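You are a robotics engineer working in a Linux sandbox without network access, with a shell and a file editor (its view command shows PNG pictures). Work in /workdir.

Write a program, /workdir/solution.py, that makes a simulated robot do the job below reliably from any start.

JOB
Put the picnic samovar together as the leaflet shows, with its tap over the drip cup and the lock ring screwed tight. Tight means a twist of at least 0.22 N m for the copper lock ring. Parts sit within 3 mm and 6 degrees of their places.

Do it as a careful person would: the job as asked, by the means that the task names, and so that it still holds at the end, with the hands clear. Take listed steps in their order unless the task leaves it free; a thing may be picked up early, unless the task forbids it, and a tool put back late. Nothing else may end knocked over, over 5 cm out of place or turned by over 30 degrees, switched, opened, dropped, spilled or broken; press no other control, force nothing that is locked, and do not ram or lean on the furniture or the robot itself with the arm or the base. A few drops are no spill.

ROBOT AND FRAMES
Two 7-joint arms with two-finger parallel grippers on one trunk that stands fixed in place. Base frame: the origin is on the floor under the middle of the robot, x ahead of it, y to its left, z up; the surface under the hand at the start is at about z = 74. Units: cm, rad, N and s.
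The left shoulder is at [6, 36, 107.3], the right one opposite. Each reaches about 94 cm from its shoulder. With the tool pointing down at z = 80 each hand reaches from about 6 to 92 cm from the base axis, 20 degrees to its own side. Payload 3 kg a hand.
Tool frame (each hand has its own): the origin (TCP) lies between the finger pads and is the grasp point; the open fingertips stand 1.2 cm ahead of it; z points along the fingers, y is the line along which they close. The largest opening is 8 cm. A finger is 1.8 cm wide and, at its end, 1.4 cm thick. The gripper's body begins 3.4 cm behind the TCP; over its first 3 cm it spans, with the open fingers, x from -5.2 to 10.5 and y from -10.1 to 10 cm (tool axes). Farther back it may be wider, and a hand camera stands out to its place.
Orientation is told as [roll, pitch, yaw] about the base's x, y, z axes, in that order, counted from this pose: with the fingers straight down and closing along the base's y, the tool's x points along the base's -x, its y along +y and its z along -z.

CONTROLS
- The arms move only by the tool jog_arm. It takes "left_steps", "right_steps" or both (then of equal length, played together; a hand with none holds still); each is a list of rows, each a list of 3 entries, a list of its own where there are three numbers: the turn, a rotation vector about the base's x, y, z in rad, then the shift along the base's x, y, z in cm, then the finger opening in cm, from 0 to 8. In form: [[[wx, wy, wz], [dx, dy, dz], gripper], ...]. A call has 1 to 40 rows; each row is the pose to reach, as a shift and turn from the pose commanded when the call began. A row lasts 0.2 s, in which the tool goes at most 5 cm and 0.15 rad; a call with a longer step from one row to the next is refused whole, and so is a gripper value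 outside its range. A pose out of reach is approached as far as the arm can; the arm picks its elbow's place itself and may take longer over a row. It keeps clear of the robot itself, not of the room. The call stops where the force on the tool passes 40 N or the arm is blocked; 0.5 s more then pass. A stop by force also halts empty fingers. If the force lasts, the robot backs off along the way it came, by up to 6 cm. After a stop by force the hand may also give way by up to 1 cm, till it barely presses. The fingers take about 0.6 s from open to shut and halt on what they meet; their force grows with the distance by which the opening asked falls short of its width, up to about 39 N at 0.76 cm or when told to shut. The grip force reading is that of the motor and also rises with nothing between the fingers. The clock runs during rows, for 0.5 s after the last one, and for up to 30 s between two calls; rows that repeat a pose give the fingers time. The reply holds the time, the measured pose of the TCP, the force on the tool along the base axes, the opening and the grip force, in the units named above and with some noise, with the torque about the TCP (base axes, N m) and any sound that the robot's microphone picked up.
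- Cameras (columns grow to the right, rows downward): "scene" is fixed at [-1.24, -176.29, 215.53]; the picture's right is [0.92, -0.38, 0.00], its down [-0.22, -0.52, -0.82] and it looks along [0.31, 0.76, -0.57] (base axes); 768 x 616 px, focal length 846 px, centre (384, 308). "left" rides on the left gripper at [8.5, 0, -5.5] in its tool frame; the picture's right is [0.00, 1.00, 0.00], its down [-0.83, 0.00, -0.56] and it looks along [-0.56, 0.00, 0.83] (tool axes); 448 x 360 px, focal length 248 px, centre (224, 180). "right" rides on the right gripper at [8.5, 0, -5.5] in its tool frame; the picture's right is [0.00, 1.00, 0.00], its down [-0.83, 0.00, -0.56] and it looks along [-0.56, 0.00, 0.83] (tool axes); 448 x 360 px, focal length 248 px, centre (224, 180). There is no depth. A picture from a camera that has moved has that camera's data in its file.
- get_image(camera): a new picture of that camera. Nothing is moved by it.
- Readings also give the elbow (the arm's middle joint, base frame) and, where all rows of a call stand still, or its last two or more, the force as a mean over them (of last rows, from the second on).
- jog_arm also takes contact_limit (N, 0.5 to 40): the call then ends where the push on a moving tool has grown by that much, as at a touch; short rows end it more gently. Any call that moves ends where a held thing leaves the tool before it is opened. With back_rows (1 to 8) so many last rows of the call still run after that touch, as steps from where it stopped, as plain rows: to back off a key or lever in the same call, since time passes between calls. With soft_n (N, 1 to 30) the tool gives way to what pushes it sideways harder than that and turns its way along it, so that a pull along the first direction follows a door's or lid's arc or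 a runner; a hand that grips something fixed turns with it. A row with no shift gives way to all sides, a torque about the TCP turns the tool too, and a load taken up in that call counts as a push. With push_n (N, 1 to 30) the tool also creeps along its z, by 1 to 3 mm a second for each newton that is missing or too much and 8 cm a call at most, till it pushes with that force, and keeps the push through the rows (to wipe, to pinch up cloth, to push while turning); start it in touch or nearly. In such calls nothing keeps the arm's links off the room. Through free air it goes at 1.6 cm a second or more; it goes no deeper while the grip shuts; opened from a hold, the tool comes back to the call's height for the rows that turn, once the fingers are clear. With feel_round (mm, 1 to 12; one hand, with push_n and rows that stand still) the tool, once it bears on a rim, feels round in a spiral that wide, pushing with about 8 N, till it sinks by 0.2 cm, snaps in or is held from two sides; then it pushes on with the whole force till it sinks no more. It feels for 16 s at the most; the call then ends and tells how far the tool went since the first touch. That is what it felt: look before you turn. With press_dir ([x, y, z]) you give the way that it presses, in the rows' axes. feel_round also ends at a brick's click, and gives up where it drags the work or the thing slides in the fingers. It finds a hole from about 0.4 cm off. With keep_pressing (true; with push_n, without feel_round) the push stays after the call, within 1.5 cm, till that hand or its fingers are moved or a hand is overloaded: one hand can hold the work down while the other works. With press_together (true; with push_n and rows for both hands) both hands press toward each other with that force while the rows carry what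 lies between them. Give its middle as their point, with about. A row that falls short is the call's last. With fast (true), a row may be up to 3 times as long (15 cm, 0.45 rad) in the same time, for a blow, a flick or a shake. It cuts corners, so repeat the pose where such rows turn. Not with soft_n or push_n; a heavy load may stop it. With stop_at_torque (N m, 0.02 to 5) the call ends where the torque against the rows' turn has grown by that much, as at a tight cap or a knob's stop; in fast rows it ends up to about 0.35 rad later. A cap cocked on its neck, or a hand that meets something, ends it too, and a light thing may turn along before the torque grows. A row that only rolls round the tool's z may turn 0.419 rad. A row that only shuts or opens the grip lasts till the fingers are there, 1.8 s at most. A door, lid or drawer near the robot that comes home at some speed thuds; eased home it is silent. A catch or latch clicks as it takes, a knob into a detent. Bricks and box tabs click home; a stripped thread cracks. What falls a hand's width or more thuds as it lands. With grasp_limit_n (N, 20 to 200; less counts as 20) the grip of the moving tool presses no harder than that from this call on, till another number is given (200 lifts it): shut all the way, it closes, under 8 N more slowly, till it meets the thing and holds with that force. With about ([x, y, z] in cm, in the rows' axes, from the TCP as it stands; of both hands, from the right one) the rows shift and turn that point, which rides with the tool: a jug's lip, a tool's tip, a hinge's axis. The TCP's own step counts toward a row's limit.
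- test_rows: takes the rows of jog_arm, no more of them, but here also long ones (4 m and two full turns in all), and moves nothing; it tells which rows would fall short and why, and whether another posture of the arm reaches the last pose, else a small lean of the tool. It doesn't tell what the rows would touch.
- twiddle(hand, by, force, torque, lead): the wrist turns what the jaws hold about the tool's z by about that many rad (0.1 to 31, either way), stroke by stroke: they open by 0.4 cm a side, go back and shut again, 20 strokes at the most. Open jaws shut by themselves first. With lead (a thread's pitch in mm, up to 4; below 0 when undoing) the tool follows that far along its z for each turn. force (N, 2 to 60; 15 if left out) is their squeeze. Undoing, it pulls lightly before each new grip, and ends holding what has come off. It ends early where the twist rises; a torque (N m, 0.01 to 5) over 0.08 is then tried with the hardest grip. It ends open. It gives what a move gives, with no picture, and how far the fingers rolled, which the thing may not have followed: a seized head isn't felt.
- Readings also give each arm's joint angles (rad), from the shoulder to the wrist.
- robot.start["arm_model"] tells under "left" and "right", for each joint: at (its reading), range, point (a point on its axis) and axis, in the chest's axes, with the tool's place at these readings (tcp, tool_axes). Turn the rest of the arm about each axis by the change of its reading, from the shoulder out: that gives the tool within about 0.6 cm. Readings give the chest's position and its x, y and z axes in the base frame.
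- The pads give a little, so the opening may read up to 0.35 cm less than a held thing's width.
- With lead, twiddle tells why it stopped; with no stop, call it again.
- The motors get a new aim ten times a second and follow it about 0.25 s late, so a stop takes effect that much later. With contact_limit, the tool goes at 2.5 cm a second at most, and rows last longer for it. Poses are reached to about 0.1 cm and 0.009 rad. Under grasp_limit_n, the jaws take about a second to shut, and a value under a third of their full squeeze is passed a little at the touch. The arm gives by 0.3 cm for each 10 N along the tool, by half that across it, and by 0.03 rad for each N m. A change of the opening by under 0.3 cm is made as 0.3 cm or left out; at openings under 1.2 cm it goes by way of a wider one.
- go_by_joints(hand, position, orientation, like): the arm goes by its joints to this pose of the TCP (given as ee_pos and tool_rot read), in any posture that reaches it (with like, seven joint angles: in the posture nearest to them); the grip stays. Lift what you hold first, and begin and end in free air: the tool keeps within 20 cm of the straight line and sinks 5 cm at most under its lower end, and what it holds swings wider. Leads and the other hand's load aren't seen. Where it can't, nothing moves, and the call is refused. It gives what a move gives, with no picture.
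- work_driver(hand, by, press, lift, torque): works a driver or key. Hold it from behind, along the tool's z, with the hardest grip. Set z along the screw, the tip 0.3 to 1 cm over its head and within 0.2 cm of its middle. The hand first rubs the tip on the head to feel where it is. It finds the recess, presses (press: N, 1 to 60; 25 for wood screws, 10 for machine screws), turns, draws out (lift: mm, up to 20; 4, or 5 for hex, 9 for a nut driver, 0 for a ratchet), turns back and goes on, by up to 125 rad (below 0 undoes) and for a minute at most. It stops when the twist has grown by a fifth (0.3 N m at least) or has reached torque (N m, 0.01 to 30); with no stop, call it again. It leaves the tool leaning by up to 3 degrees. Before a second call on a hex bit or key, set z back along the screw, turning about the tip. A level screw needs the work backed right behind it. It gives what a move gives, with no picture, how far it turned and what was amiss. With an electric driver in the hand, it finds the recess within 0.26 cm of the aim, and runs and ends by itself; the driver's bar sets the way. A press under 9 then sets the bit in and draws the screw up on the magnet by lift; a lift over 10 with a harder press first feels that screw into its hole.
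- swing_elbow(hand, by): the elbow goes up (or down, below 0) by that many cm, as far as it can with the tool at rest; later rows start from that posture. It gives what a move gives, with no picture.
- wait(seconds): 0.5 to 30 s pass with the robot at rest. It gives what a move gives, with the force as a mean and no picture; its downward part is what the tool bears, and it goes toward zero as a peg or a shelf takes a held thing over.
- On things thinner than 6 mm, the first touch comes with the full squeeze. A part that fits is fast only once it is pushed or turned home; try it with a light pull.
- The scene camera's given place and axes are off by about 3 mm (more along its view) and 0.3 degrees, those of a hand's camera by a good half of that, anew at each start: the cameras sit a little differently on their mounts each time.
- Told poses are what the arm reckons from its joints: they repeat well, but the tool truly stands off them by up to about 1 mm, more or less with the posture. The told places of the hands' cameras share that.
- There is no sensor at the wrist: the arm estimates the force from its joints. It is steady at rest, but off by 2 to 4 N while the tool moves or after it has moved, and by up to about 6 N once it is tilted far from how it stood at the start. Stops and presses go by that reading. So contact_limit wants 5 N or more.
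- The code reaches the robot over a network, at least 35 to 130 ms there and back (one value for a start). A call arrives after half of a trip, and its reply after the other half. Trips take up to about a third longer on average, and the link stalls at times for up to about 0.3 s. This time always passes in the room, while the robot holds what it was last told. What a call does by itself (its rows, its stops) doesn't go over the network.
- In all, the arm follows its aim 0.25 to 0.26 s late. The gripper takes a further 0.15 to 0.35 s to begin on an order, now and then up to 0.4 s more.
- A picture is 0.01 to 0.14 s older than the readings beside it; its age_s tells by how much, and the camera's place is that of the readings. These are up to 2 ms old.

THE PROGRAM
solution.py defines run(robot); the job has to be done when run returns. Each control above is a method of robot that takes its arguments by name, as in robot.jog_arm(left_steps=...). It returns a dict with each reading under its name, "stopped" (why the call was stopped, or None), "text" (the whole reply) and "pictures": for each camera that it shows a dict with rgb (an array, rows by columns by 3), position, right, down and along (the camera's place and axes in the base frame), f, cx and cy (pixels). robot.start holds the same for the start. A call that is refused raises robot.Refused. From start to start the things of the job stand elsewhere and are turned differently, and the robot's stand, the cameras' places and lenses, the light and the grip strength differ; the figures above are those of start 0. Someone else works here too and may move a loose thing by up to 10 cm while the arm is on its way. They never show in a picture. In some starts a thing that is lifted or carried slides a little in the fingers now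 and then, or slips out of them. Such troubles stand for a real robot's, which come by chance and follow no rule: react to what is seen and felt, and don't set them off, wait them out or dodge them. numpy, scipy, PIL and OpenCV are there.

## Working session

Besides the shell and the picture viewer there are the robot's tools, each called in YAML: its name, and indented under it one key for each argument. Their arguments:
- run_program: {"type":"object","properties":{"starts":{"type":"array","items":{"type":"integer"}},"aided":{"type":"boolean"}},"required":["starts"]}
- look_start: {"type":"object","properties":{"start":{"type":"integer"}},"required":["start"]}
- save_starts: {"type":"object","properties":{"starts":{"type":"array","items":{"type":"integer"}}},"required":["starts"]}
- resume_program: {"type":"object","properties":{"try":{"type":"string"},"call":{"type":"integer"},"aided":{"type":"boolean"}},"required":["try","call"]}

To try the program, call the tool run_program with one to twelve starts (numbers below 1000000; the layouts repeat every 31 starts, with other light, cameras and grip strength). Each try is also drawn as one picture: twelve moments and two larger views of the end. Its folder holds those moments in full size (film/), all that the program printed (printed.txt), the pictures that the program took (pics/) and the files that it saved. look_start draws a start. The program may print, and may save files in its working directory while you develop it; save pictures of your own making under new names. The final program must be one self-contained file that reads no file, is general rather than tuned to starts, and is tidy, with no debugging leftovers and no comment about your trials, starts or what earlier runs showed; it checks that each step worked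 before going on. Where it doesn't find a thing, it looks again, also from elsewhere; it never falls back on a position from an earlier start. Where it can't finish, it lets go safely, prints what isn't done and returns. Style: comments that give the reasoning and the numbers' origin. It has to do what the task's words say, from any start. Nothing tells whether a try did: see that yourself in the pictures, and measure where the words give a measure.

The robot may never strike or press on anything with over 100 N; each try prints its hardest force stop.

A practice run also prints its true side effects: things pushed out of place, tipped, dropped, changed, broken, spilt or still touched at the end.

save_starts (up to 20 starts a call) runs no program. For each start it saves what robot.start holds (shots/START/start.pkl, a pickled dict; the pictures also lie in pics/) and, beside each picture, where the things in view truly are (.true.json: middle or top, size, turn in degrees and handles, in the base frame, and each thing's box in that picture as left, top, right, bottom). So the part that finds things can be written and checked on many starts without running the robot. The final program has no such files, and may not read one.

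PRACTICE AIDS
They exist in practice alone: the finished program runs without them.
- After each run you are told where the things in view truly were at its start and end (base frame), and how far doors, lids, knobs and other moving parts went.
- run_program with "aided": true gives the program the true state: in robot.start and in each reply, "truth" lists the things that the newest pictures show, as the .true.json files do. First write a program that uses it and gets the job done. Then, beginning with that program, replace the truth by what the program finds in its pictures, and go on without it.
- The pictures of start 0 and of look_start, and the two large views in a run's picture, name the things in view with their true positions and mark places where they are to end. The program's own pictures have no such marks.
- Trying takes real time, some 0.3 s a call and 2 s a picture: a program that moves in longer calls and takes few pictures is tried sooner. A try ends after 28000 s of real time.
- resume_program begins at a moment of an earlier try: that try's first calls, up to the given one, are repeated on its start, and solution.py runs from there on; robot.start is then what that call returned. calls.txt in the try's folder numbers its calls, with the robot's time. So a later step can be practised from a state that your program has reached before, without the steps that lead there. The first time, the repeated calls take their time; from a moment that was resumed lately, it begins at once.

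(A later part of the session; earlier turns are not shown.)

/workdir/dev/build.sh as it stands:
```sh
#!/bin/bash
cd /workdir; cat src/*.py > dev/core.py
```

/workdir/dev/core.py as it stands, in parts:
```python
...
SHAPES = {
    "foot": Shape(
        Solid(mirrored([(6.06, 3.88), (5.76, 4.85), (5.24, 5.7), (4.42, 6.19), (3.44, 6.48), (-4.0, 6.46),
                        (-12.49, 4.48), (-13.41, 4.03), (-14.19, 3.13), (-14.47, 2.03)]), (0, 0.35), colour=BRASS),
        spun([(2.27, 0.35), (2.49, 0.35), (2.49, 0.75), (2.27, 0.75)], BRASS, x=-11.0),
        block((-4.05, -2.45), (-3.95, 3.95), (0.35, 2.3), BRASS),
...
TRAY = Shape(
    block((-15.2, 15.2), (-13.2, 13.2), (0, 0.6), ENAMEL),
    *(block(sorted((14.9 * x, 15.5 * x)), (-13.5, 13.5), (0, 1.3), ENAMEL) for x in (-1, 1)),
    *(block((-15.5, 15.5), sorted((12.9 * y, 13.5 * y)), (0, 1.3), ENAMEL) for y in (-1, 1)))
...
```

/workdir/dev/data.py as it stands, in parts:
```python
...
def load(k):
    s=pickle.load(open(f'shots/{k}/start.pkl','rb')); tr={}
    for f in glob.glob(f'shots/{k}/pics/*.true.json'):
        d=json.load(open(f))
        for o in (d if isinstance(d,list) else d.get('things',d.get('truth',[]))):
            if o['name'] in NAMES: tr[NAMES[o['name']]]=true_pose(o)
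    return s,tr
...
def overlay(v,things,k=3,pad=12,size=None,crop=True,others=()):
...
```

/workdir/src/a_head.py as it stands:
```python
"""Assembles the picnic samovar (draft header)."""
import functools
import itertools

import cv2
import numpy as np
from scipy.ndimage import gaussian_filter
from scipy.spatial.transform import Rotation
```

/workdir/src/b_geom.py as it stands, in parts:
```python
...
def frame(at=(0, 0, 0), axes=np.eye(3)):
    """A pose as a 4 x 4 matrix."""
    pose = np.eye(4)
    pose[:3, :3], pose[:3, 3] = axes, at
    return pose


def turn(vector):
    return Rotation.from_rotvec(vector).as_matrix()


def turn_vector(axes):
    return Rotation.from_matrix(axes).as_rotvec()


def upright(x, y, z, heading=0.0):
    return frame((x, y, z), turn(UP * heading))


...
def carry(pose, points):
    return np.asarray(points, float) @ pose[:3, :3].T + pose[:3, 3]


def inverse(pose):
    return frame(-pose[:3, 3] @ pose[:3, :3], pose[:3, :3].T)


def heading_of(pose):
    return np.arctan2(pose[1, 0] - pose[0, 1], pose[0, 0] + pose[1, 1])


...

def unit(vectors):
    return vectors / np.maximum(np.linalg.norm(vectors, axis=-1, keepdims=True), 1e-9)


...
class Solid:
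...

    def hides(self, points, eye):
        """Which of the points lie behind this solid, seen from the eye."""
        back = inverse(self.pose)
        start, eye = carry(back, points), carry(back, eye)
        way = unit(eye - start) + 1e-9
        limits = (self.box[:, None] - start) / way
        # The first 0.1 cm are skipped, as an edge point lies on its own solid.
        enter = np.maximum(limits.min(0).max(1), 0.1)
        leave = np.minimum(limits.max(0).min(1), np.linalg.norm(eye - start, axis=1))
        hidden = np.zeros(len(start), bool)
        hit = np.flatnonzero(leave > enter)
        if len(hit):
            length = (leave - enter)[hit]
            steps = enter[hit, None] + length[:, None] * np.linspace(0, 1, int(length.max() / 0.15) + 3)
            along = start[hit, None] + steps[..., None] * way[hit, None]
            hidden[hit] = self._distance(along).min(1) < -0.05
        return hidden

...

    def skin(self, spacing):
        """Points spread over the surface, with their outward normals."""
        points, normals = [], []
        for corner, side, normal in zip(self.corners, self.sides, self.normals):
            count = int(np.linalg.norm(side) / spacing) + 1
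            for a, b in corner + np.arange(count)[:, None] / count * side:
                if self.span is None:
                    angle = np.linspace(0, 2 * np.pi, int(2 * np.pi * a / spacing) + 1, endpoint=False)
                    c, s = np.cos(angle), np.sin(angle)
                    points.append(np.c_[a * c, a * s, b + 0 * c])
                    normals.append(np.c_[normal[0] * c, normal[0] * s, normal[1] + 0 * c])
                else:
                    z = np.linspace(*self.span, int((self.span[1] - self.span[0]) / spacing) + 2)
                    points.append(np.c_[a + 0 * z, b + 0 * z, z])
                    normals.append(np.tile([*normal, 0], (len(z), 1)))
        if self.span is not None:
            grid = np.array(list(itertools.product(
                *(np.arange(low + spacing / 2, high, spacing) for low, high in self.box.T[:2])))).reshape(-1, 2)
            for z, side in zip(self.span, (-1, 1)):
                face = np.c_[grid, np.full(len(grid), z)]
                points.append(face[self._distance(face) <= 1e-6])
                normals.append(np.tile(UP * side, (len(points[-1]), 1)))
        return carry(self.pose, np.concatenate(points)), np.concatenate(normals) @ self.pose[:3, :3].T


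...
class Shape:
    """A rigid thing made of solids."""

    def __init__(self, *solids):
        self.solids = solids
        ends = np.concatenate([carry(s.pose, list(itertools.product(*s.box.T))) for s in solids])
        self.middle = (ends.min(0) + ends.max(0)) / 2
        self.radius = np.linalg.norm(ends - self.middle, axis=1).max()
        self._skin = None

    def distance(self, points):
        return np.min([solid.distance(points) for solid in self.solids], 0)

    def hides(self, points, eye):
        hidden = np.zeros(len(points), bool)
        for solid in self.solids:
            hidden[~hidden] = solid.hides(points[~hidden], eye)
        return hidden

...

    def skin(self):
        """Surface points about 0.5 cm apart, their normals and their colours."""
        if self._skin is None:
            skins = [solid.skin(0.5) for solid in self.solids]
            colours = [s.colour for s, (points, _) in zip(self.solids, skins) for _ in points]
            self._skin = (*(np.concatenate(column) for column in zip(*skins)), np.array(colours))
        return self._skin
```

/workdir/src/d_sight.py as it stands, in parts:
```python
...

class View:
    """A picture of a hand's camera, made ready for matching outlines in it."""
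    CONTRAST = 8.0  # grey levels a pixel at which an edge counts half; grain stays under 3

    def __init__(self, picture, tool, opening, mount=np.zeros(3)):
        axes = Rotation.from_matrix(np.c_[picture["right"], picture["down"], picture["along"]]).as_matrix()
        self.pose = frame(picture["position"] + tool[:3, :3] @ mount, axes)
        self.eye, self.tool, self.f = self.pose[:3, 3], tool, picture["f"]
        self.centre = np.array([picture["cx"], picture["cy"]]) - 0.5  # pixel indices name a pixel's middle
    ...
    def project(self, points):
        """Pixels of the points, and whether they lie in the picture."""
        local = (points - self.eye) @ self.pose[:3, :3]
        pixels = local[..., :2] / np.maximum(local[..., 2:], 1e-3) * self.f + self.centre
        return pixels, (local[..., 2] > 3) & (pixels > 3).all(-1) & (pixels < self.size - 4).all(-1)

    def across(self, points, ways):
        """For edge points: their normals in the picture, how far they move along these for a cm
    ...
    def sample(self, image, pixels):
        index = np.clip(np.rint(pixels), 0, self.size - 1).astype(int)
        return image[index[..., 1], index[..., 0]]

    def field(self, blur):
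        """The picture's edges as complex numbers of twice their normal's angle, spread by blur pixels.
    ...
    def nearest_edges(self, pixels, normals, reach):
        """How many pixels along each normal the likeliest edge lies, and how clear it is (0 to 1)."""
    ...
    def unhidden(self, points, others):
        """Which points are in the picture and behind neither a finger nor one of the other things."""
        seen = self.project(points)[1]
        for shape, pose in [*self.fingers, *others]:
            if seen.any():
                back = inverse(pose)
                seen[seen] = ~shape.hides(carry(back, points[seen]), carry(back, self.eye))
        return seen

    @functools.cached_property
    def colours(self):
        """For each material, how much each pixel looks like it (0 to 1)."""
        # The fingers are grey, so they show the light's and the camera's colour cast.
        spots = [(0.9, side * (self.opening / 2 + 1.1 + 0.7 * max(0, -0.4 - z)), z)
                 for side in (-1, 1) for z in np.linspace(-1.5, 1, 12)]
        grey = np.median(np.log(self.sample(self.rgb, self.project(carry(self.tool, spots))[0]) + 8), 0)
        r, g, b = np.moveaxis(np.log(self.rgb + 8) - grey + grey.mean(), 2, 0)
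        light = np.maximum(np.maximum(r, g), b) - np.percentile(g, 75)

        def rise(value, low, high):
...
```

View /workdir/dev/a.png

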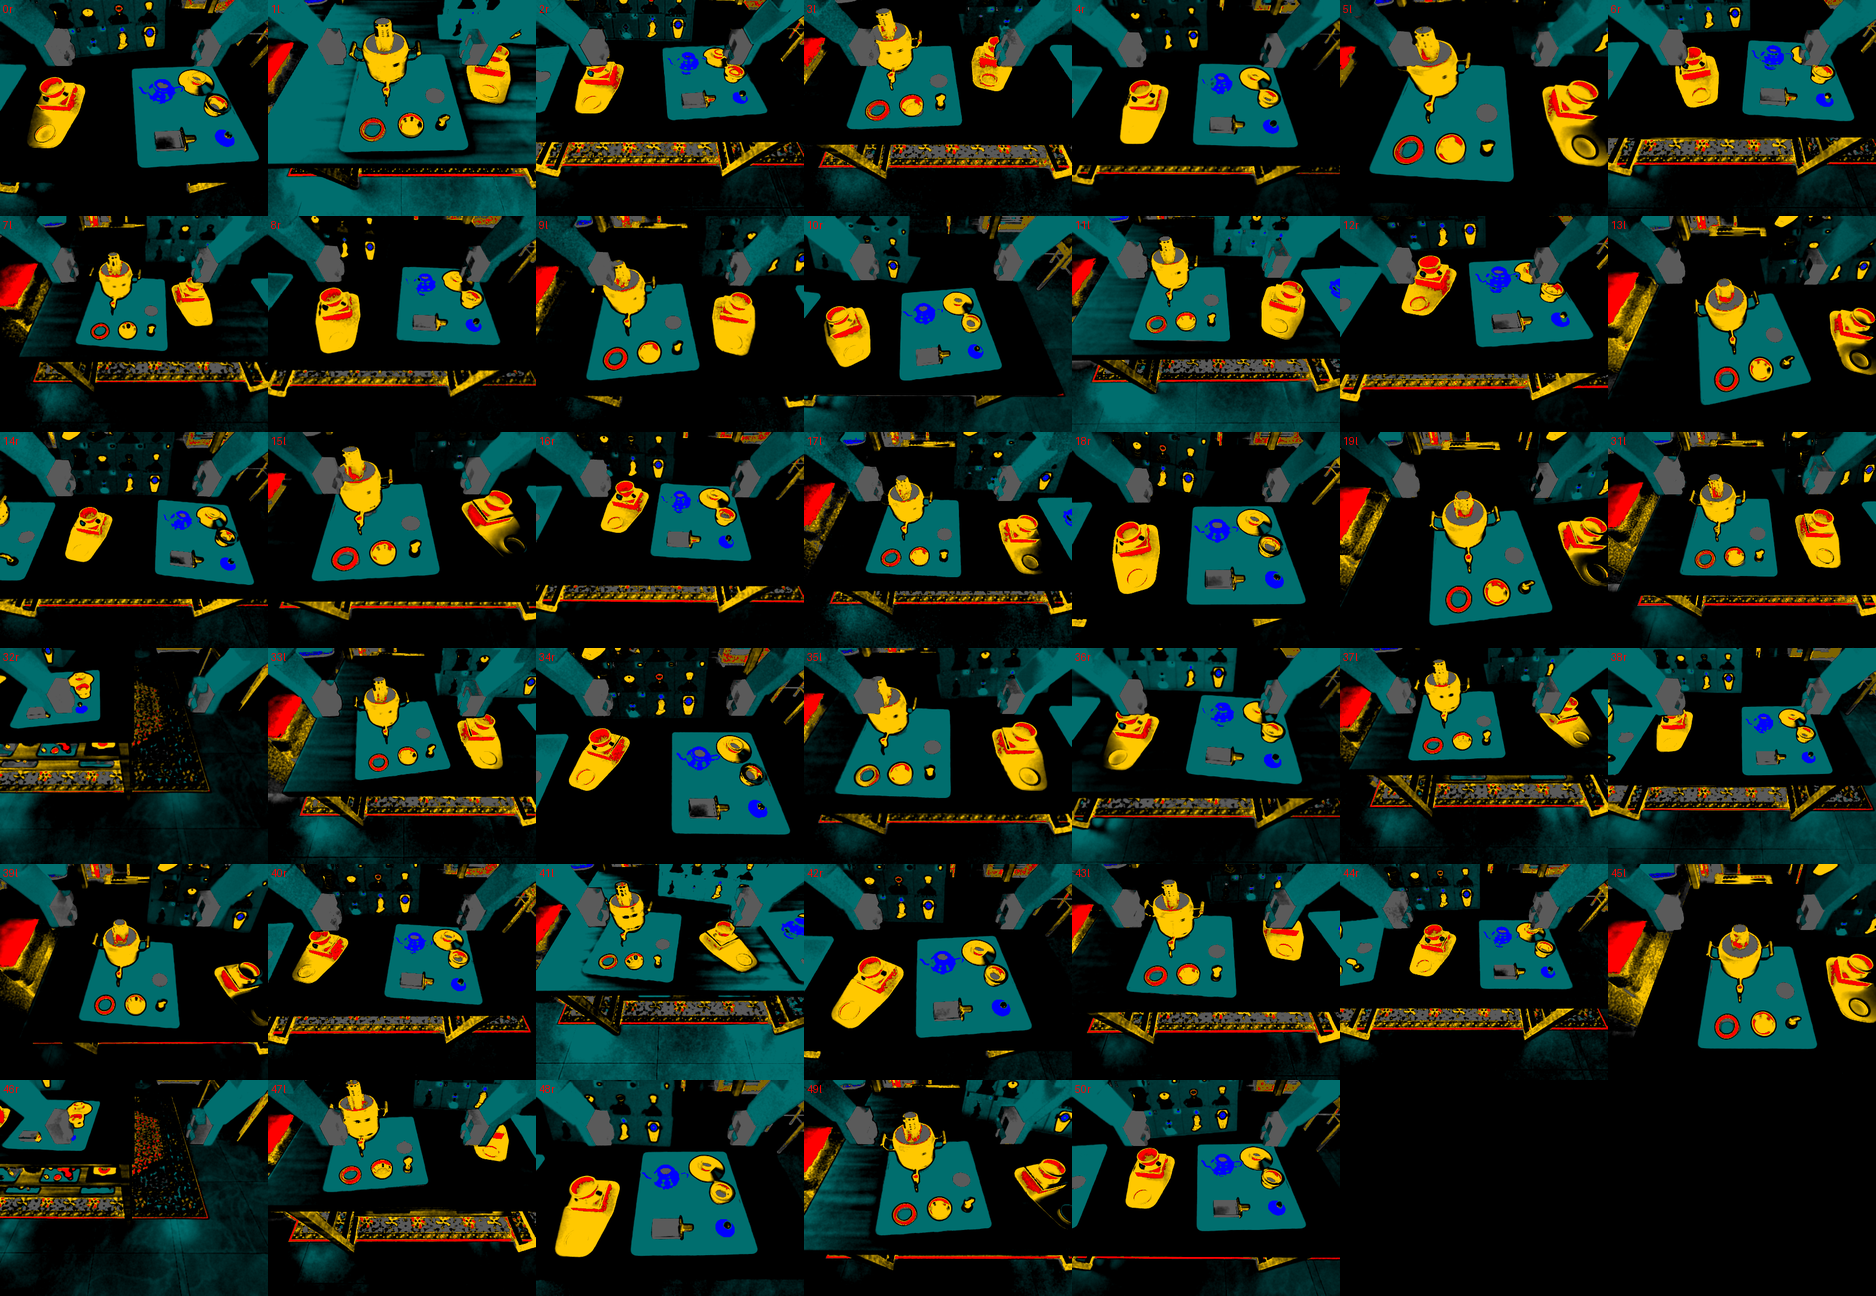

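```bash
cd /workdir && cat >> src/d_sight.py <<'EOF'
Sighting = collections.namedtuple("Sighting", "pose support share")
SCATTER = np.random.default_rng(0).normal(size=(2500, 6)) * np.linspace(0, 1.6, 2500)[:, None] ** 0.5


def thinned(count, most):
    return np.linspace(0, count - 1, min(count, most)).astype(int)


def doubled(normals):
    return (normals[:, 0] - 1j * normals[:, 1]) ** 2


def outline_in(view, shape, pose, others):
    """The edge points that the view should show, their directions, and the share that is in sight."""
    points, ways, _ = shape.edges(carry(inverse(pose), view.eye))
    seen = view.unhidden(carry(pose, points), others)
    return points[seen], ways[seen], seen.mean()


def fit(views, shape, expected, spread, others=(), about=None):
    """The pose near the expected one in which the shape's edges lie on the pictures' edges.

    spread: how far it may be off (1 sigma) along and round the axes of the frame `about`, which is
    the base's at the shape's middle if left out. support: the part of the outline that met an edge.
    """
    about = frame(carry(expected, shape.middle)) if about is None else about
    spread, back = np.asarray(spread, float), inverse(about) @ expected

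    def moved(change):
        return about @ frame(change[:3], turn(change[3:])) @ back

    def outlines(pose):
        found = [(view, *outline_in(view, shape, pose, others)) for view in views]
        return [entry for entry in found if len(entry[1]) >= 10]

    def settle(change, seen, reaches):
        for reach in reaches:
            pose = moved(change)
            normal, right, met, whole = np.diag(spread ** -2), -change / spread ** 2, 0, 0
            for view, points, ways, _ in seen:
                at = carry(pose, points)
                normals, slopes, length = view.across(at, ways @ pose[:3, :3].T)
                offsets, clear = view.nearest_edges(view.project(at)[0], normals, reach)
                weights = length * clear / (1 + (offsets / (0.3 * reach)) ** 2)
                jacobian = np.c_[slopes @ about[:3, :3],
                                 np.cross(at - carry(about, change[:3]), slopes) @ about[:3, :3]]
                normal, right = normal + (jacobian.T * weights) @ jacobian, right + jacobian.T @ (weights * offsets)
                # Edges are found to about 0.6 pixels, and the shapes are true to about 0.03 cm.
                near = np.abs(offsets) < 0.6 + 0.03 * np.linalg.norm(slopes, axis=1)
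                met, whole = met + (length * near * np.minimum(2 * clear, 1)).sum(), whole + length.sum()
            change = change + np.linalg.solve(normal, right)
        return met / whole, change

    seen = outlines(expected)
    if not seen:
        return Sighting(expected, 0.0, 0.0)
    # Rims show two or three edges side by side, so scattered poses are rated first, to start on the right one.
    changes, rating = SCATTER * spread, -0.004 * (SCATTER ** 2).sum(1)
    turns = turn(changes[:, 3:]).transpose(0, 2, 1)
    for view, points, ways, _ in seen:
        some = thinned(len(points), 200)
        normals = view.across(carry(expected, points[some]), ways[some] @ expected[:3, :3].T)[0]
        pixels = view.project(carry(about, carry(back, points[some]) @ turns + changes[:, None, :3]))[0]
        rating = rating + (view.sample(view.field(2), pixels) * doubled(normals)).real.mean(1) / len(seen)
    _, change = max((settle(changes[k], seen, (3, 2)) for k in np.argsort(-rating)[:4]), key=lambda pair: pair[0])
    seen = outlines(moved(change)) or seen
    support, change = settle(change, seen, (3, 2, 2, 2))
    return Sighting(moved(change), support, max(entry[3] for entry in seen))


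def tint(view, shape, axes, places, free):
    """How well the colours suit the shape at each of the places; free masks what is known to be other things."""
    points, _, materials = shape.skin()
    some = thinned(len(points), 48)
    pixels, inside = view.project(places[:, None] + points[some] @ axes.T)
    u, v = np.moveaxis(np.clip(np.rint(pixels), 0, view.size - 1).astype(int), -1, 0)
    return np.where(inside & free[v, u], view.colours[materials[some], v, u], 0.2).mean(1)


def free_pixels(view, others):
    free = np.ones(view.size[::-1], np.uint8)
    for shape, pose in [*view.fingers, *others]:
        for solid in shape.solids * (shape is not TRAY):
            pixels, inside = view.project(carry(pose, solid.skin(1.0)[0]))
            if inside.any():
                cv2.fillConvexPoly(free, cv2.convexHull(np.int32(np.clip(pixels, -2000, 2000))), 0)
    return free > 0


def search(view, shape, rests, level, others):
    """Looks for the shape all over the table; gives (merit, pose) for the likeliest places, best first.

    rests: poses in which it may lie on a plane at z = 0. level: the height of the ground at places.
    Colour picks out places cheaply, the outline rates them, and a fit settles the best of them.
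    """
    step, free = max(0.4, 0.07 * shape.radius), free_pixels(view, others)
    grid = np.stack(np.meshgrid(np.arange(*TABLE_X, step), np.arange(*TABLE_Y, step), [0.0]), -1).reshape(-1, 3)
    grid[:, 2] = level(grid)
    grid = grid[view.project(grid)[1] & (np.linalg.norm(grid - view.eye, axis=1) < 60)]
    wanted = view.colours[np.unique(shape.skin()[2])].max(0) * free
    near = cv2.dilate(np.uint8(cv2.blur(np.float32(wanted), (3, 3)) > 0.4), np.ones((15, 15), np.uint8))
    rated = []
    for rest in rests:
        places = grid + rest[:3, 3] - carry(rest, shape.middle) * [1, 1, 0]
        places = places[view.sample(near, view.project(places + rest[:3, :3] @ shape.middle)[0]) > 0]
        rated.append((rest[:3, :3], places, tint(view, shape, rest[:3, :3], places, free)))
    tints = np.concatenate([colour for _, _, colour in rated])
    least = max(0.3, np.sort(tints)[-5000:][0]) if len(tints) else 1
    poses = []
    for axes, places, colour in rated:
        places, colour = places[colour >= least], colour[colour >= least]
        sides = shape.side_of((view.eye - places) @ axes)
        for side in np.unique(sides, axis=0):
            group = (sides == side).all(1)
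            points, ways = (column @ axes.T for column in shape.outline_from(tuple(side)))
            normals, slopes, _ = view.across(points + places[group].mean(0), ways)
            blur = int(np.clip(round(0.6 * step * np.linalg.norm(slopes, axis=1).mean()), 1, 6))
            pixels, inside = view.project(places[group, None] + points)
            edges = ((view.sample(view.field(blur), pixels) * doubled(normals)).real * inside).mean(1)
            poses += zip(edges * colour[group], places[group], itertools.repeat(axes))
    found, tried = [], []
    for _, place, axes in sorted(poses, key=lambda entry: -entry[0])[:400]:
        pose = frame(place, axes)
        if len(tried) < 5 and not any(apart(shape, pose, other) < 3 * step for other in tried):
            tried.append(pose)
            round_z = 1e-4 if shape.round and axes[2, 2] ** 2 > 0.99 else step / shape.radius
            seen = fit([view], shape, pose, [step, step, 0.1, 1e-4, 1e-4, round_z], others)
            colour = tint(view, shape, seen.pose[:3, :3], seen.pose[None, :3, 3], free)[0]
            found.append((seen.support * min(1, 0.4 + colour) * min(1, 0.4 + seen.share), seen.pose))
    return sorted(found, key=lambda entry: -entry[0])


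def apart(shape, one, two):
    """How far apart two poses put the shape: its middle's way plus its rim's."""
    angle = np.linalg.norm(one[:3, 2] - two[:3, 2] if shape.round else turn_vector(one[:3, :3] @ two[:3, :3].T))
    return np.linalg.norm(carry(one, shape.middle) - carry(two, shape.middle)) + angle * shape.radius


def headings(shape, rest=np.eye(4), span=2 * np.pi):
    """The resting pose at headings so close that the shape's rim moves by about a step of the search."""
    if shape.round and rest[2, 2] ** 2 > 0.99:
        return [rest]
    count = int(span / max(0.4 / shape.radius, 0.09))
    return [upright(0, 0, 0, span * k / count) @ rest for k in range(count)]


EOF
python3 - <<'EOF'
s=open('/workdir/src/b_geom.py').read()
s=s.replace('''        self._skin = None

    def distance(self, points):
        return np.min''','''        self.round = all(s.span is None and np.allclose(s.pose, np.eye(4)) for s in solids)

    def distance(self, points):
        return np.min''')
s=s.replace('''    def hides(self, points, eye):
        hidden = np.zeros(len(points), bool)
        for solid in self.solids:
            hidden[~hidden] = solid.hides(points[~hidden], eye)
        return hidden
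''','''    def hides(self, points, eye):
        way = unit(points - eye)
        grazing = np.linalg.norm(np.cross(way, self.middle - eye), axis=1) < self.radius
        hidden = np.zeros(len(points), bool)
        for solid in self.solids * bool(grazing.any()):
            rest = grazing & ~hidden
            hidden[rest] = solid.hides(points[rest], eye)
        return hidden
''')
s=s[:s.index('    def skin(self):')]+'''    def side_of(self, eyes):
        """From which side each eye sees the shape, in steps of SIDE_STEP round it and up."""
        x, y, z = (eyes - self.middle).T
        return np.rint(np.c_[np.arctan2(y, x), np.arctan2(z, np.hypot(x, y))] / self.SIDE_STEP).astype(int)

    @functools.cache
    def outline_from(self, side):
        """A few of the edge points seen from that side, at the 35 cm of a view over the table."""
        bearing, rise = np.multiply(side, self.SIDE_STEP)
        way = np.array([np.cos(bearing) * np.cos(rise), np.sin(bearing) * np.cos(rise), np.sin(rise)])
        points, ways, _ = self.edges(self.middle + 35 * way)
        some = thinned(len(points), 160)
        return points[some], ways[some]

    @functools.cache
    def skin(self, spacing=0.5):
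        """Points spread over the surface, their normals and their materials."""
        skins = [solid.skin(spacing) for solid in self.solids]
        colours = [s.colour for s, (points, _) in zip(self.solids, skins) for _ in points]
        return (*(np.concatenate(column) for column in zip(*skins)), np.array(colours))


'''
s=s.replace('''    """A rigid thing made of solids."""
''','''    """A rigid thing made of solids."""
    SIDE_STEP = (0.35, 0.2)  # rad; the outline hardly changes within half of that
''')
s=s.replace('''    def skin(self, spacing):
        """Points spread over the surface, with''','''    @functools.cache
    def skin(self, spacing):
        """Points spread over the surface, with''')
s=s.replace('''def unit(vectors):''','''def thinned(count, most):
    return np.linspace(0, count - 1, min(count, most)).astype(int)


def unit(vectors):''')
open('/workdir/src/b_geom.py','w').write(s)
s=open('/workdir/src/d_sight.py').read()
s=s.replace('''def thinned(count, most):
    return np.linspace(0, count - 1, min(count, most)).astype(int)


''','')
s=s.replace('''class View:''','''TABLE_X, TABLE_Y = (48, 98), (-66, 66)  # as far as the hands can fetch a thing from


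class View:''')
open('/workdir/src/d_sight.py','w').write(s)
s=open('/workdir/src/a_head.py').read()
open('/workdir/src/a_head.py','w').write(s.replace('import functools','import collections\nimport functools'))
EOF
sh dev/build.sh; cat > dev/t.py <<'EOF'
from data import *
s,tr=load(50); v=view(s,'left'); 
t=time.time()
r=search(v,TRAY,headings(TRAY,span=np.pi),lambda g:74+0*g[:,0],[]); print(time.time()-t,[(round(m,2),p[:3,3],np.degrees(heading_of(p))) for m,p in r],tr['trayL'][:3,3])
known=[(TRAY,r[0][1])]
for n in ['tank','ring','cup','crown','grate','key']:
    t=time.time(); r=search(v,SHAPES[n],headings(SHAPES[n]),lambda g:74.6+0*g[:,0],known); print(n,round(time.time()-t,1),[(round(m,2),p[:3,3],round(np.degrees(heading_of(p)))) for m,p in r[:3]],tr[n][:3,3])
    if n!='crown': known.append((SHAPES[n],r[0][1]))
cv2.imwrite('dev/a.png',overlay(v,known,k=4)[...,::-1])
EOF
python3 dev/t.py
```

```text
0.8237807750701904 [(np.float64(0.52), array([74.01, 24.17, 73.93]), np.float64(6.215807764268174)), (np.float64(0.52), array([74.01, 24.18, 73.94]), np.float64(6.1958983745204455)), (np.float64(0.47), array([74.07, 23.65, 73.89]), np.float64(6.210663175545297)), (np.float64(0.47), array([73.15, 22.05, 74.05]), np.float64(96.18988535252504)), (np.float64(0.29), array([73.69, 24.43, 74.04]), np.float64(3.252419170448132))] [74.6 24.6 74. ]
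tank 1.2 [(np.float64(0.55), array([80.14, 29.17, 74.55]), -174), (np.float64(0.45), array([80.27, 29.16, 74.51]), -149), (np.float64(0.45), array([80.28, 29.15, 74.51]), -94)] [80.15 29.3  74.6 ]
ring 0.3 [(np.float64(0.64), array([63.01, 30.32, 74.52]), 0), (np.float64(0.63), array([63.  , 30.33, 74.54]), 0), (np.float64(0.62), array([62.99, 30.33, 74.55]), 0)] [63.1 30.5 74.6]
cup 0.3 [(np.float64(0.7), array([64.18, 21.9 , 74.64]), 0), (np.float64(0.69), array([64.17, 21.9 , 74.65]), 0), (np.float64(0.69), array([64.19, 21.89, 74.62]), 0)] [64.3 22.  74.6]
crown 0.3 [(np.float64(0.24), array([81.01, -4.09, 74.6 ]), 0), (np.float64(0.22), array([79.96, -3.81, 74.61]), 0), (np.float64(0.2), array([78.52, -3.9 , 74.63]), 0)] [ 74.7 -41.4  74.6]
grate 0.2 [(np.float64(0.63), array([74.35, 16.01, 74.62]), 0), (np.float64(0.62), array([74.33, 16.  , 74.63]), 0), (np.float64(0.57), array([74.39, 15.98, 74.58]), 0)] [74.5 16.1 74.6]
key 0.6 [(np.float64(0.34), array([83.91, -4.73, 74.68]), 44), (np.float64(0.32), array([83.91, -4.73, 74.68]), -136), (np.float64(0.29), array([74.2 ,  0.55, 74.6 ]), -89)] [65.6 15.1 74.6]
```

View /workdir/dev/a.png

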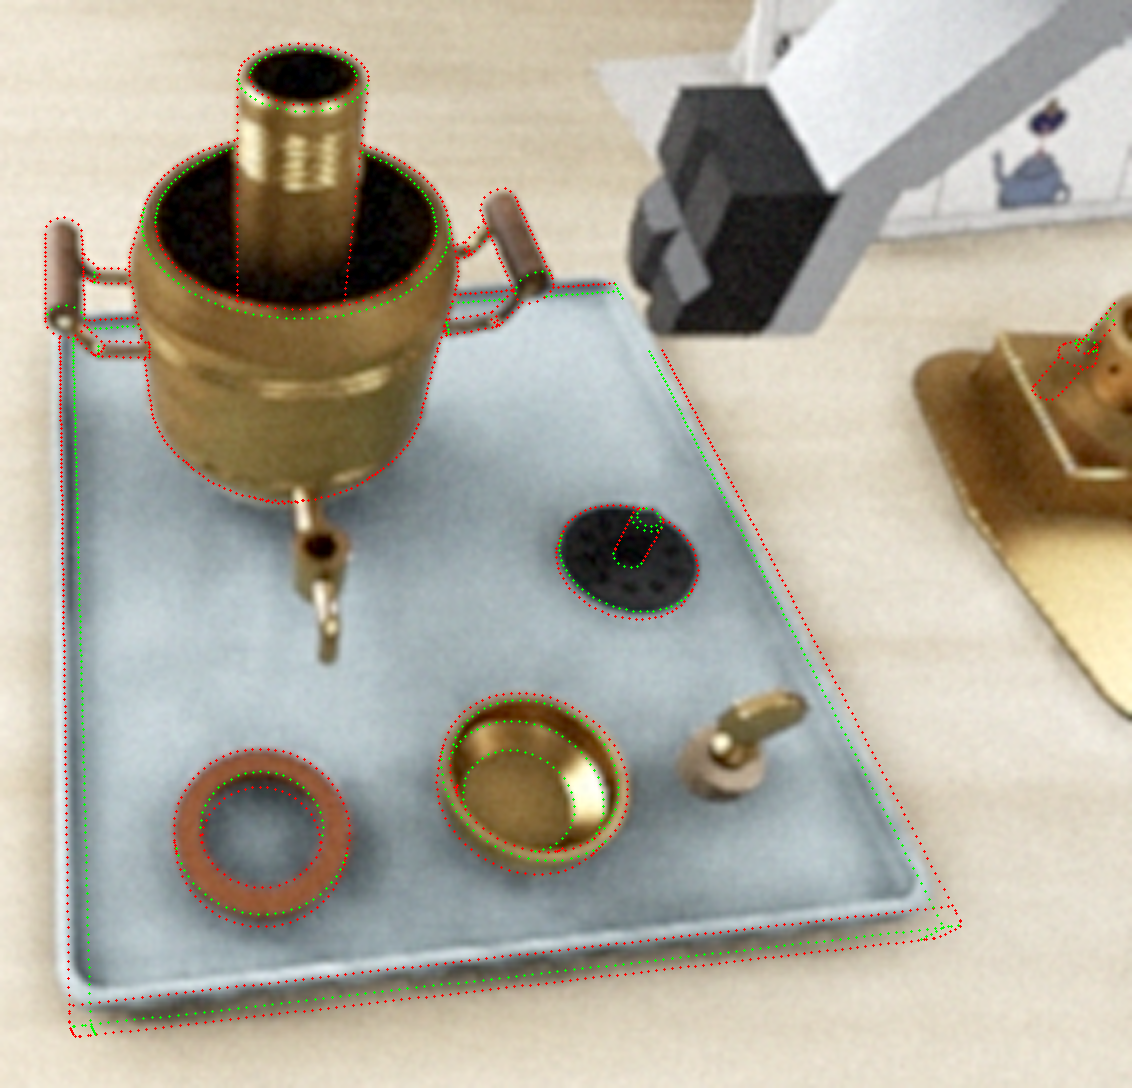

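```bash
cd /workdir && ls && ls src dev && cat src/a_head.py src/b_geom.py
```

```text
dev
pics
runs
shots
solution.py
src
start0
dev:
a.png
b.png
ba.py
build.sh
c.png
cal005.pkl
calib_feat.py
core.py
data.py
exp_lib.py
fit.pkl
fitdims.py
lib0.py
mont.py
rect.py
sh.py
t.py

src:
a_head.py
b_geom.py
c_parts.py
d_sight.py
"""Assembles the picnic samovar (draft header)."""
import collections
import functools
import itertools

import cv2
import numpy as np
from scipy.ndimage import gaussian_filter
from scipy.spatial.transform import Rotation

# ---------------------------------------------------------------- frames

UP = np.array([0.0, 0.0, 1.0])
TOOL_DOWN = np.diag([-1.0, 1.0, -1.0])  # tool axes at roll = pitch = yaw = 0


def frame(at=(0, 0, 0), axes=np.eye(3)):
    """A pose as a 4 x 4 matrix."""
    pose = np.eye(4)
    pose[:3, :3], pose[:3, 3] = axes, at
    return pose


def turn(vector):
    return Rotation.from_rotvec(vector).as_matrix()


def turn_vector(axes):
    return Rotation.from_matrix(axes).as_rotvec()


def upright(x, y, z, heading=0.0):
    return frame((x, y, z), turn(UP * heading))


def shifted(pose, by):
    """The pose moved along the base axes."""
    return frame(pose[:3, 3] + by, pose[:3, :3])


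def carry(pose, points):
    return np.asarray(points, float) @ pose[:3, :3].T + pose[:3, 3]


def inverse(pose):
    return frame(-pose[:3, 3] @ pose[:3, :3], pose[:3, :3].T)


def heading_of(pose):
    return np.arctan2(pose[1, 0] - pose[0, 1], pose[0, 0] + pose[1, 1])


def tilt_of(pose):
    return np.arccos(np.clip(pose[2, 2], -1, 1))


def wrap(angle):
    return (angle + np.pi) % (2 * np.pi) - np.pi


def thinned(count, most):
    return np.linspace(0, count - 1, min(count, most)).astype(int)


def unit(vectors):
    return vectors / np.maximum(np.linalg.norm(vectors, axis=-1, keepdims=True), 1e-9)


# ---------------------------------------------------------------- solids

class Solid:
    """A flat outline, spun round z (as radius, height) or, with span, pulled along z.

    It tells the distance to its surface, for clearances and for what hides what, and the
    edges that it shows to a camera.
    """
    CELL = 0.025    # cm a cell of the distance table, a tenth of the thinnest wall
    BORDER = 1.0    # cm of table round the outline
    SPACING = 0.25  # cm between edge points, some four pixels in a close view
    CREASE = 0.5    # rad: a flatter corner shows as an edge only in profile

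    def __init__(self, outline, span=None, pose=np.eye(4), colour=None):
        corners = np.array(outline, float)
        ahead = np.roll(corners, -1, 0)
        if (corners[:, 0] * ahead[:, 1] - corners[:, 1] * ahead[:, 0]).sum() < 0:
            corners = corners[::-1]
        self.corners, self.span, self.pose, self.colour = corners, span, pose, colour
        self.sides = np.roll(corners, -1, 0) - corners
        self.normals = unit(self.sides[:, ::-1] * [1, -1])
        self.sharp = (self.normals * np.roll(self.normals, 1, 0)).sum(1) < np.cos(self.CREASE)
        low, high = corners.min(0), corners.max(0)
        if span is None:
            self.box = np.array([[-high[0], -high[0], low[1]], [high[0], high[0], high[1]]])
        else:
            self.box = np.array([[*low, span[0]], [*high, span[1]]])
        self.origin = low - self.BORDER
        self.table = None

    def _make_table(self):
        size = np.ceil((self.corners.max(0) + self.BORDER - self.origin) / self.CELL).astype(int)
        outlines = [self.corners]
        if self.span is None:  # with its mirror image, so that the axis is no surface
            outlines.append(self.corners * [-1, 1])
        inside = np.zeros(size[::-1], np.uint8)
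        for outline in outlines:
            cv2.fillPoly(inside, [np.int32((outline - self.origin) / self.CELL * 16)], 1, shift=4)
        self.table = self.CELL * (cv2.distanceTransform(1 - inside, cv2.DIST_L2, 5)
                                  - cv2.distanceTransform(inside, cv2.DIST_L2, 5)).T

    def _distance(self, local):
        if self.table is None:
            self._make_table()
        x, y, z = local[..., 0], local[..., 1], local[..., 2]
        a, b = (np.hypot(x, y), z) if self.span is None else (x, y)
        a, b = (a - self.origin[0]) / self.CELL + 0.5, (b - self.origin[1]) / self.CELL + 0.5
        i, j = np.clip(a, 0, self.table.shape[0] - 1), np.clip(b, 0, self.table.shape[1] - 1)
        gap = self.table[i.astype(int), j.astype(int)] + 0.7 * self.CELL * np.hypot(a - i, b - j)
        if self.span is not None:
            gap = np.maximum(gap, np.maximum(self.span[0] - z, z - self.span[1]))
        return gap

    def distance(self, points):
        """Signed distance of points in the part's frame, below zero inside."""
        return self._distance(carry(inverse(self.pose), points))

    def hides(self, points, eye):
        """Which of the points lie behind this solid, seen from the eye."""
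        back = inverse(self.pose)
        start, eye = carry(back, points), carry(back, eye)
        way = unit(eye - start) + 1e-9
        limits = (self.box[:, None] - start) / way
        # The first 0.1 cm are skipped, as an edge point lies on its own solid.
        enter = np.maximum(limits.min(0).max(1), 0.1)
        leave = np.minimum(limits.max(0).min(1), np.linalg.norm(eye - start, axis=1))
        hidden = np.zeros(len(start), bool)
        hit = np.flatnonzero(leave > enter)
        if len(hit):
            length = (leave - enter)[hit]
            steps = enter[hit, None] + length[:, None] * np.linspace(0, 1, int(length.max() / 0.15) + 3)
            along = start[hit, None] + steps[..., None] * way[hit, None]
            hidden[hit] = self._distance(along).min(1) < -0.05
        return hidden

    def _line(self, a, b, profile):
        count = max(1, int(round(np.linalg.norm(b - a) / self.SPACING)))
        points = a + (np.arange(count)[:, None] + 0.5) / count * (b - a)
        return points, np.tile(unit(b - a), (count, 1)), np.full(count, profile)

    def _spun_edges(self, eye):
        reach, bearing = max(np.hypot(*eye[:2]), 1e-6), np.arctan2(eye[1], eye[0])
        for k, (r, z) in enumerate(self.corners):
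            if r > 0:
                count = max(12, int(2 * np.pi * r / self.SPACING))
                angle = np.arange(count) * 2 * np.pi / count
                out = reach * np.cos(angle - bearing) - r
                one, two = (n[0] * out + n[1] * (eye[2] - z) > 0 for n in self.normals[[k - 1, k]])
                keep = (one != two) | (one & self.sharp[k])
                c, s = np.cos(angle[keep]), np.sin(angle[keep])
                yield np.c_[r * c, r * s, z + 0 * c], np.c_[-s, c, 0 * c], (one != two)[keep]
            # A cone's flank shows its profile where the line of sight grazes it.
            (nr, nz), (r2, z2) = self.normals[k], self.corners[k] + self.sides[k]
            if nr > 0.05 and abs(graze := (r - nz * (eye[2] - z) / nr) / reach) < 1:
                for angle in bearing + np.arccos(graze) * np.array([-1, 1]):
                    c, s = np.cos(angle), np.sin(angle)
                    yield self._line(np.array([r * c, r * s, z]), np.array([r2 * c, r2 * s, z2]), True)

    def _pulled_edges(self, eye):
        front = ((eye[:2] - self.corners) * self.normals).sum(1) > 0
        ends = (self.span[0], eye[2] < self.span[0]), (self.span[1], eye[2] > self.span[1])
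        for k, corner in enumerate(self.corners):
            for z, seen in ends:
                if seen or front[k]:
                    yield self._line(np.r_[corner, z], np.r_[corner + self.sides[k], z], seen != front[k])
            if front[k] != front[k - 1] or (front[k] and self.sharp[k]):
                yield self._line(np.r_[corner, self.span[0]], np.r_[corner, self.span[1]], front[k] != front[k - 1])

    def edges(self, eye):
        """Points, directions and in-profile flags of the edges that face the eye."""
        eye = carry(inverse(self.pose), eye)
        pieces = list(self._spun_edges(eye) if self.span is None else self._pulled_edges(eye))
        if not pieces:
            return np.zeros((0, 3)), np.zeros((0, 3)), np.zeros(0, bool)
        points, ways, profile = (np.concatenate(column) for column in zip(*pieces))
        return carry(self.pose, points), ways @ self.pose[:3, :3].T, profile

    @functools.cache
    def skin(self, spacing):
        """Points spread over the surface, with their outward normals."""
        points, normals = [], []
        for corner, side, normal in zip(self.corners, self.sides, self.normals):
            count = int(np.linalg.norm(side) / spacing) + 1
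            for a, b in corner + np.arange(count)[:, None] / count * side:
                if self.span is None:
                    angle = np.linspace(0, 2 * np.pi, int(2 * np.pi * a / spacing) + 1, endpoint=False)
                    c, s = np.cos(angle), np.sin(angle)
                    points.append(np.c_[a * c, a * s, b + 0 * c])
                    normals.append(np.c_[normal[0] * c, normal[0] * s, normal[1] + 0 * c])
                else:
                    z = np.linspace(*self.span, int((self.span[1] - self.span[0]) / spacing) + 2)
                    points.append(np.c_[a + 0 * z, b + 0 * z, z])
                    normals.append(np.tile([*normal, 0], (len(z), 1)))
        if self.span is not None:
            grid = np.array(list(itertools.product(
                *(np.arange(low + spacing / 2, high, spacing) for low, high in self.box.T[:2])))).reshape(-1, 2)
            for z, side in zip(self.span, (-1, 1)):
                face = np.c_[grid, np.full(len(grid), z)]
                points.append(face[self._distance(face) <= 1e-6])
                normals.append(np.tile(UP * side, (len(points[-1]), 1)))
        return carry(self.pose, np.concatenate(points)), np.concatenate(normals) @ self.pose[:3, :3].T


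def spun(outline, colour, x=0.0):
    return Solid(outline, pose=frame((x, 0, 0)), colour=colour)


def block(x, y, z, colour=None):
    return Solid([(x[0], y[0]), (x[1], y[0]), (x[1], y[1]), (x[0], y[1])], z, colour=colour)


def slab(outline, x, colour=None):
    """An outline in (y, z), pulled along x."""
    return Solid(outline, x, frame(axes=np.roll(np.eye(3), 1, 0)), colour)


def tube(path, radius, colour):
    """Round rods from point to point."""
    rods = []
    for a, b in zip(np.array(path[:-1], float), np.array(path[1:], float)):
        length = np.linalg.norm(b - a)
        axes = Rotation.align_vectors([b - a], [UP])[0].as_matrix()
        rods.append(Solid([(0, 0), (radius, 0), (radius, length), (0, length)], pose=frame(a, axes), colour=colour))
    return rods


def mirrored(half):
    """An outline from its half with y >= 0."""
    return half + [(x, -y) for x, y in half[::-1] if y > 0]


class Shape:
    """A rigid thing made of solids."""
    SIDE_STEP = (0.35, 0.2)  # rad; the outline hardly changes within half of that

    def __init__(self, *solids):
        self.solids = solids
        ends = np.concatenate([carry(s.pose, list(itertools.product(*s.box.T))) for s in solids])
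        self.middle = (ends.min(0) + ends.max(0)) / 2
        self.radius = np.linalg.norm(ends - self.middle, axis=1).max()
        self.round = all(s.span is None and np.allclose(s.pose, np.eye(4)) for s in solids)

    def distance(self, points):
        return np.min([solid.distance(points) for solid in self.solids], 0)

    def hides(self, points, eye):
        way = unit(points - eye)
        grazing = np.linalg.norm(np.cross(way, self.middle - eye), axis=1) < self.radius
        hidden = np.zeros(len(points), bool)
        for solid in self.solids * bool(grazing.any()):
            rest = grazing & ~hidden
            hidden[rest] = solid.hides(points[rest], eye)
        return hidden

    def edges(self, eye):
        points, ways, profile = (np.concatenate(c) for c in zip(*(s.edges(eye) for s in self.solids)))
        seen = ~self.hides(points, eye)
        return points[seen], ways[seen], profile[seen]

    def side_of(self, eyes):
        """From which side each eye sees the shape, in steps of SIDE_STEP round it and up."""
        x, y, z = (eyes - self.middle).T
        return np.rint(np.c_[np.arctan2(y, x), np.arctan2(z, np.hypot(x, y))] / self.SIDE_STEP).astype(int)

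    @functools.cache
    def outline_from(self, side):
        """A few of the edge points seen from that side, at the 35 cm of a view over the table."""
        bearing, rise = np.multiply(side, self.SIDE_STEP)
        way = np.array([np.cos(bearing) * np.cos(rise), np.sin(bearing) * np.cos(rise), np.sin(rise)])
        points, ways, _ = self.edges(self.middle + 35 * way)
        some = thinned(len(points), 160)
        return points[some], ways[some]

    @functools.cache
    def skin(self, spacing=0.5):
        """Points spread over the surface, their normals and their materials."""
        skins = [solid.skin(spacing) for solid in self.solids]
        colours = [s.colour for s, (points, _) in zip(self.solids, skins) for _ in points]
        return (*(np.concatenate(column) for column in zip(*skins)), np.array(colours))
```

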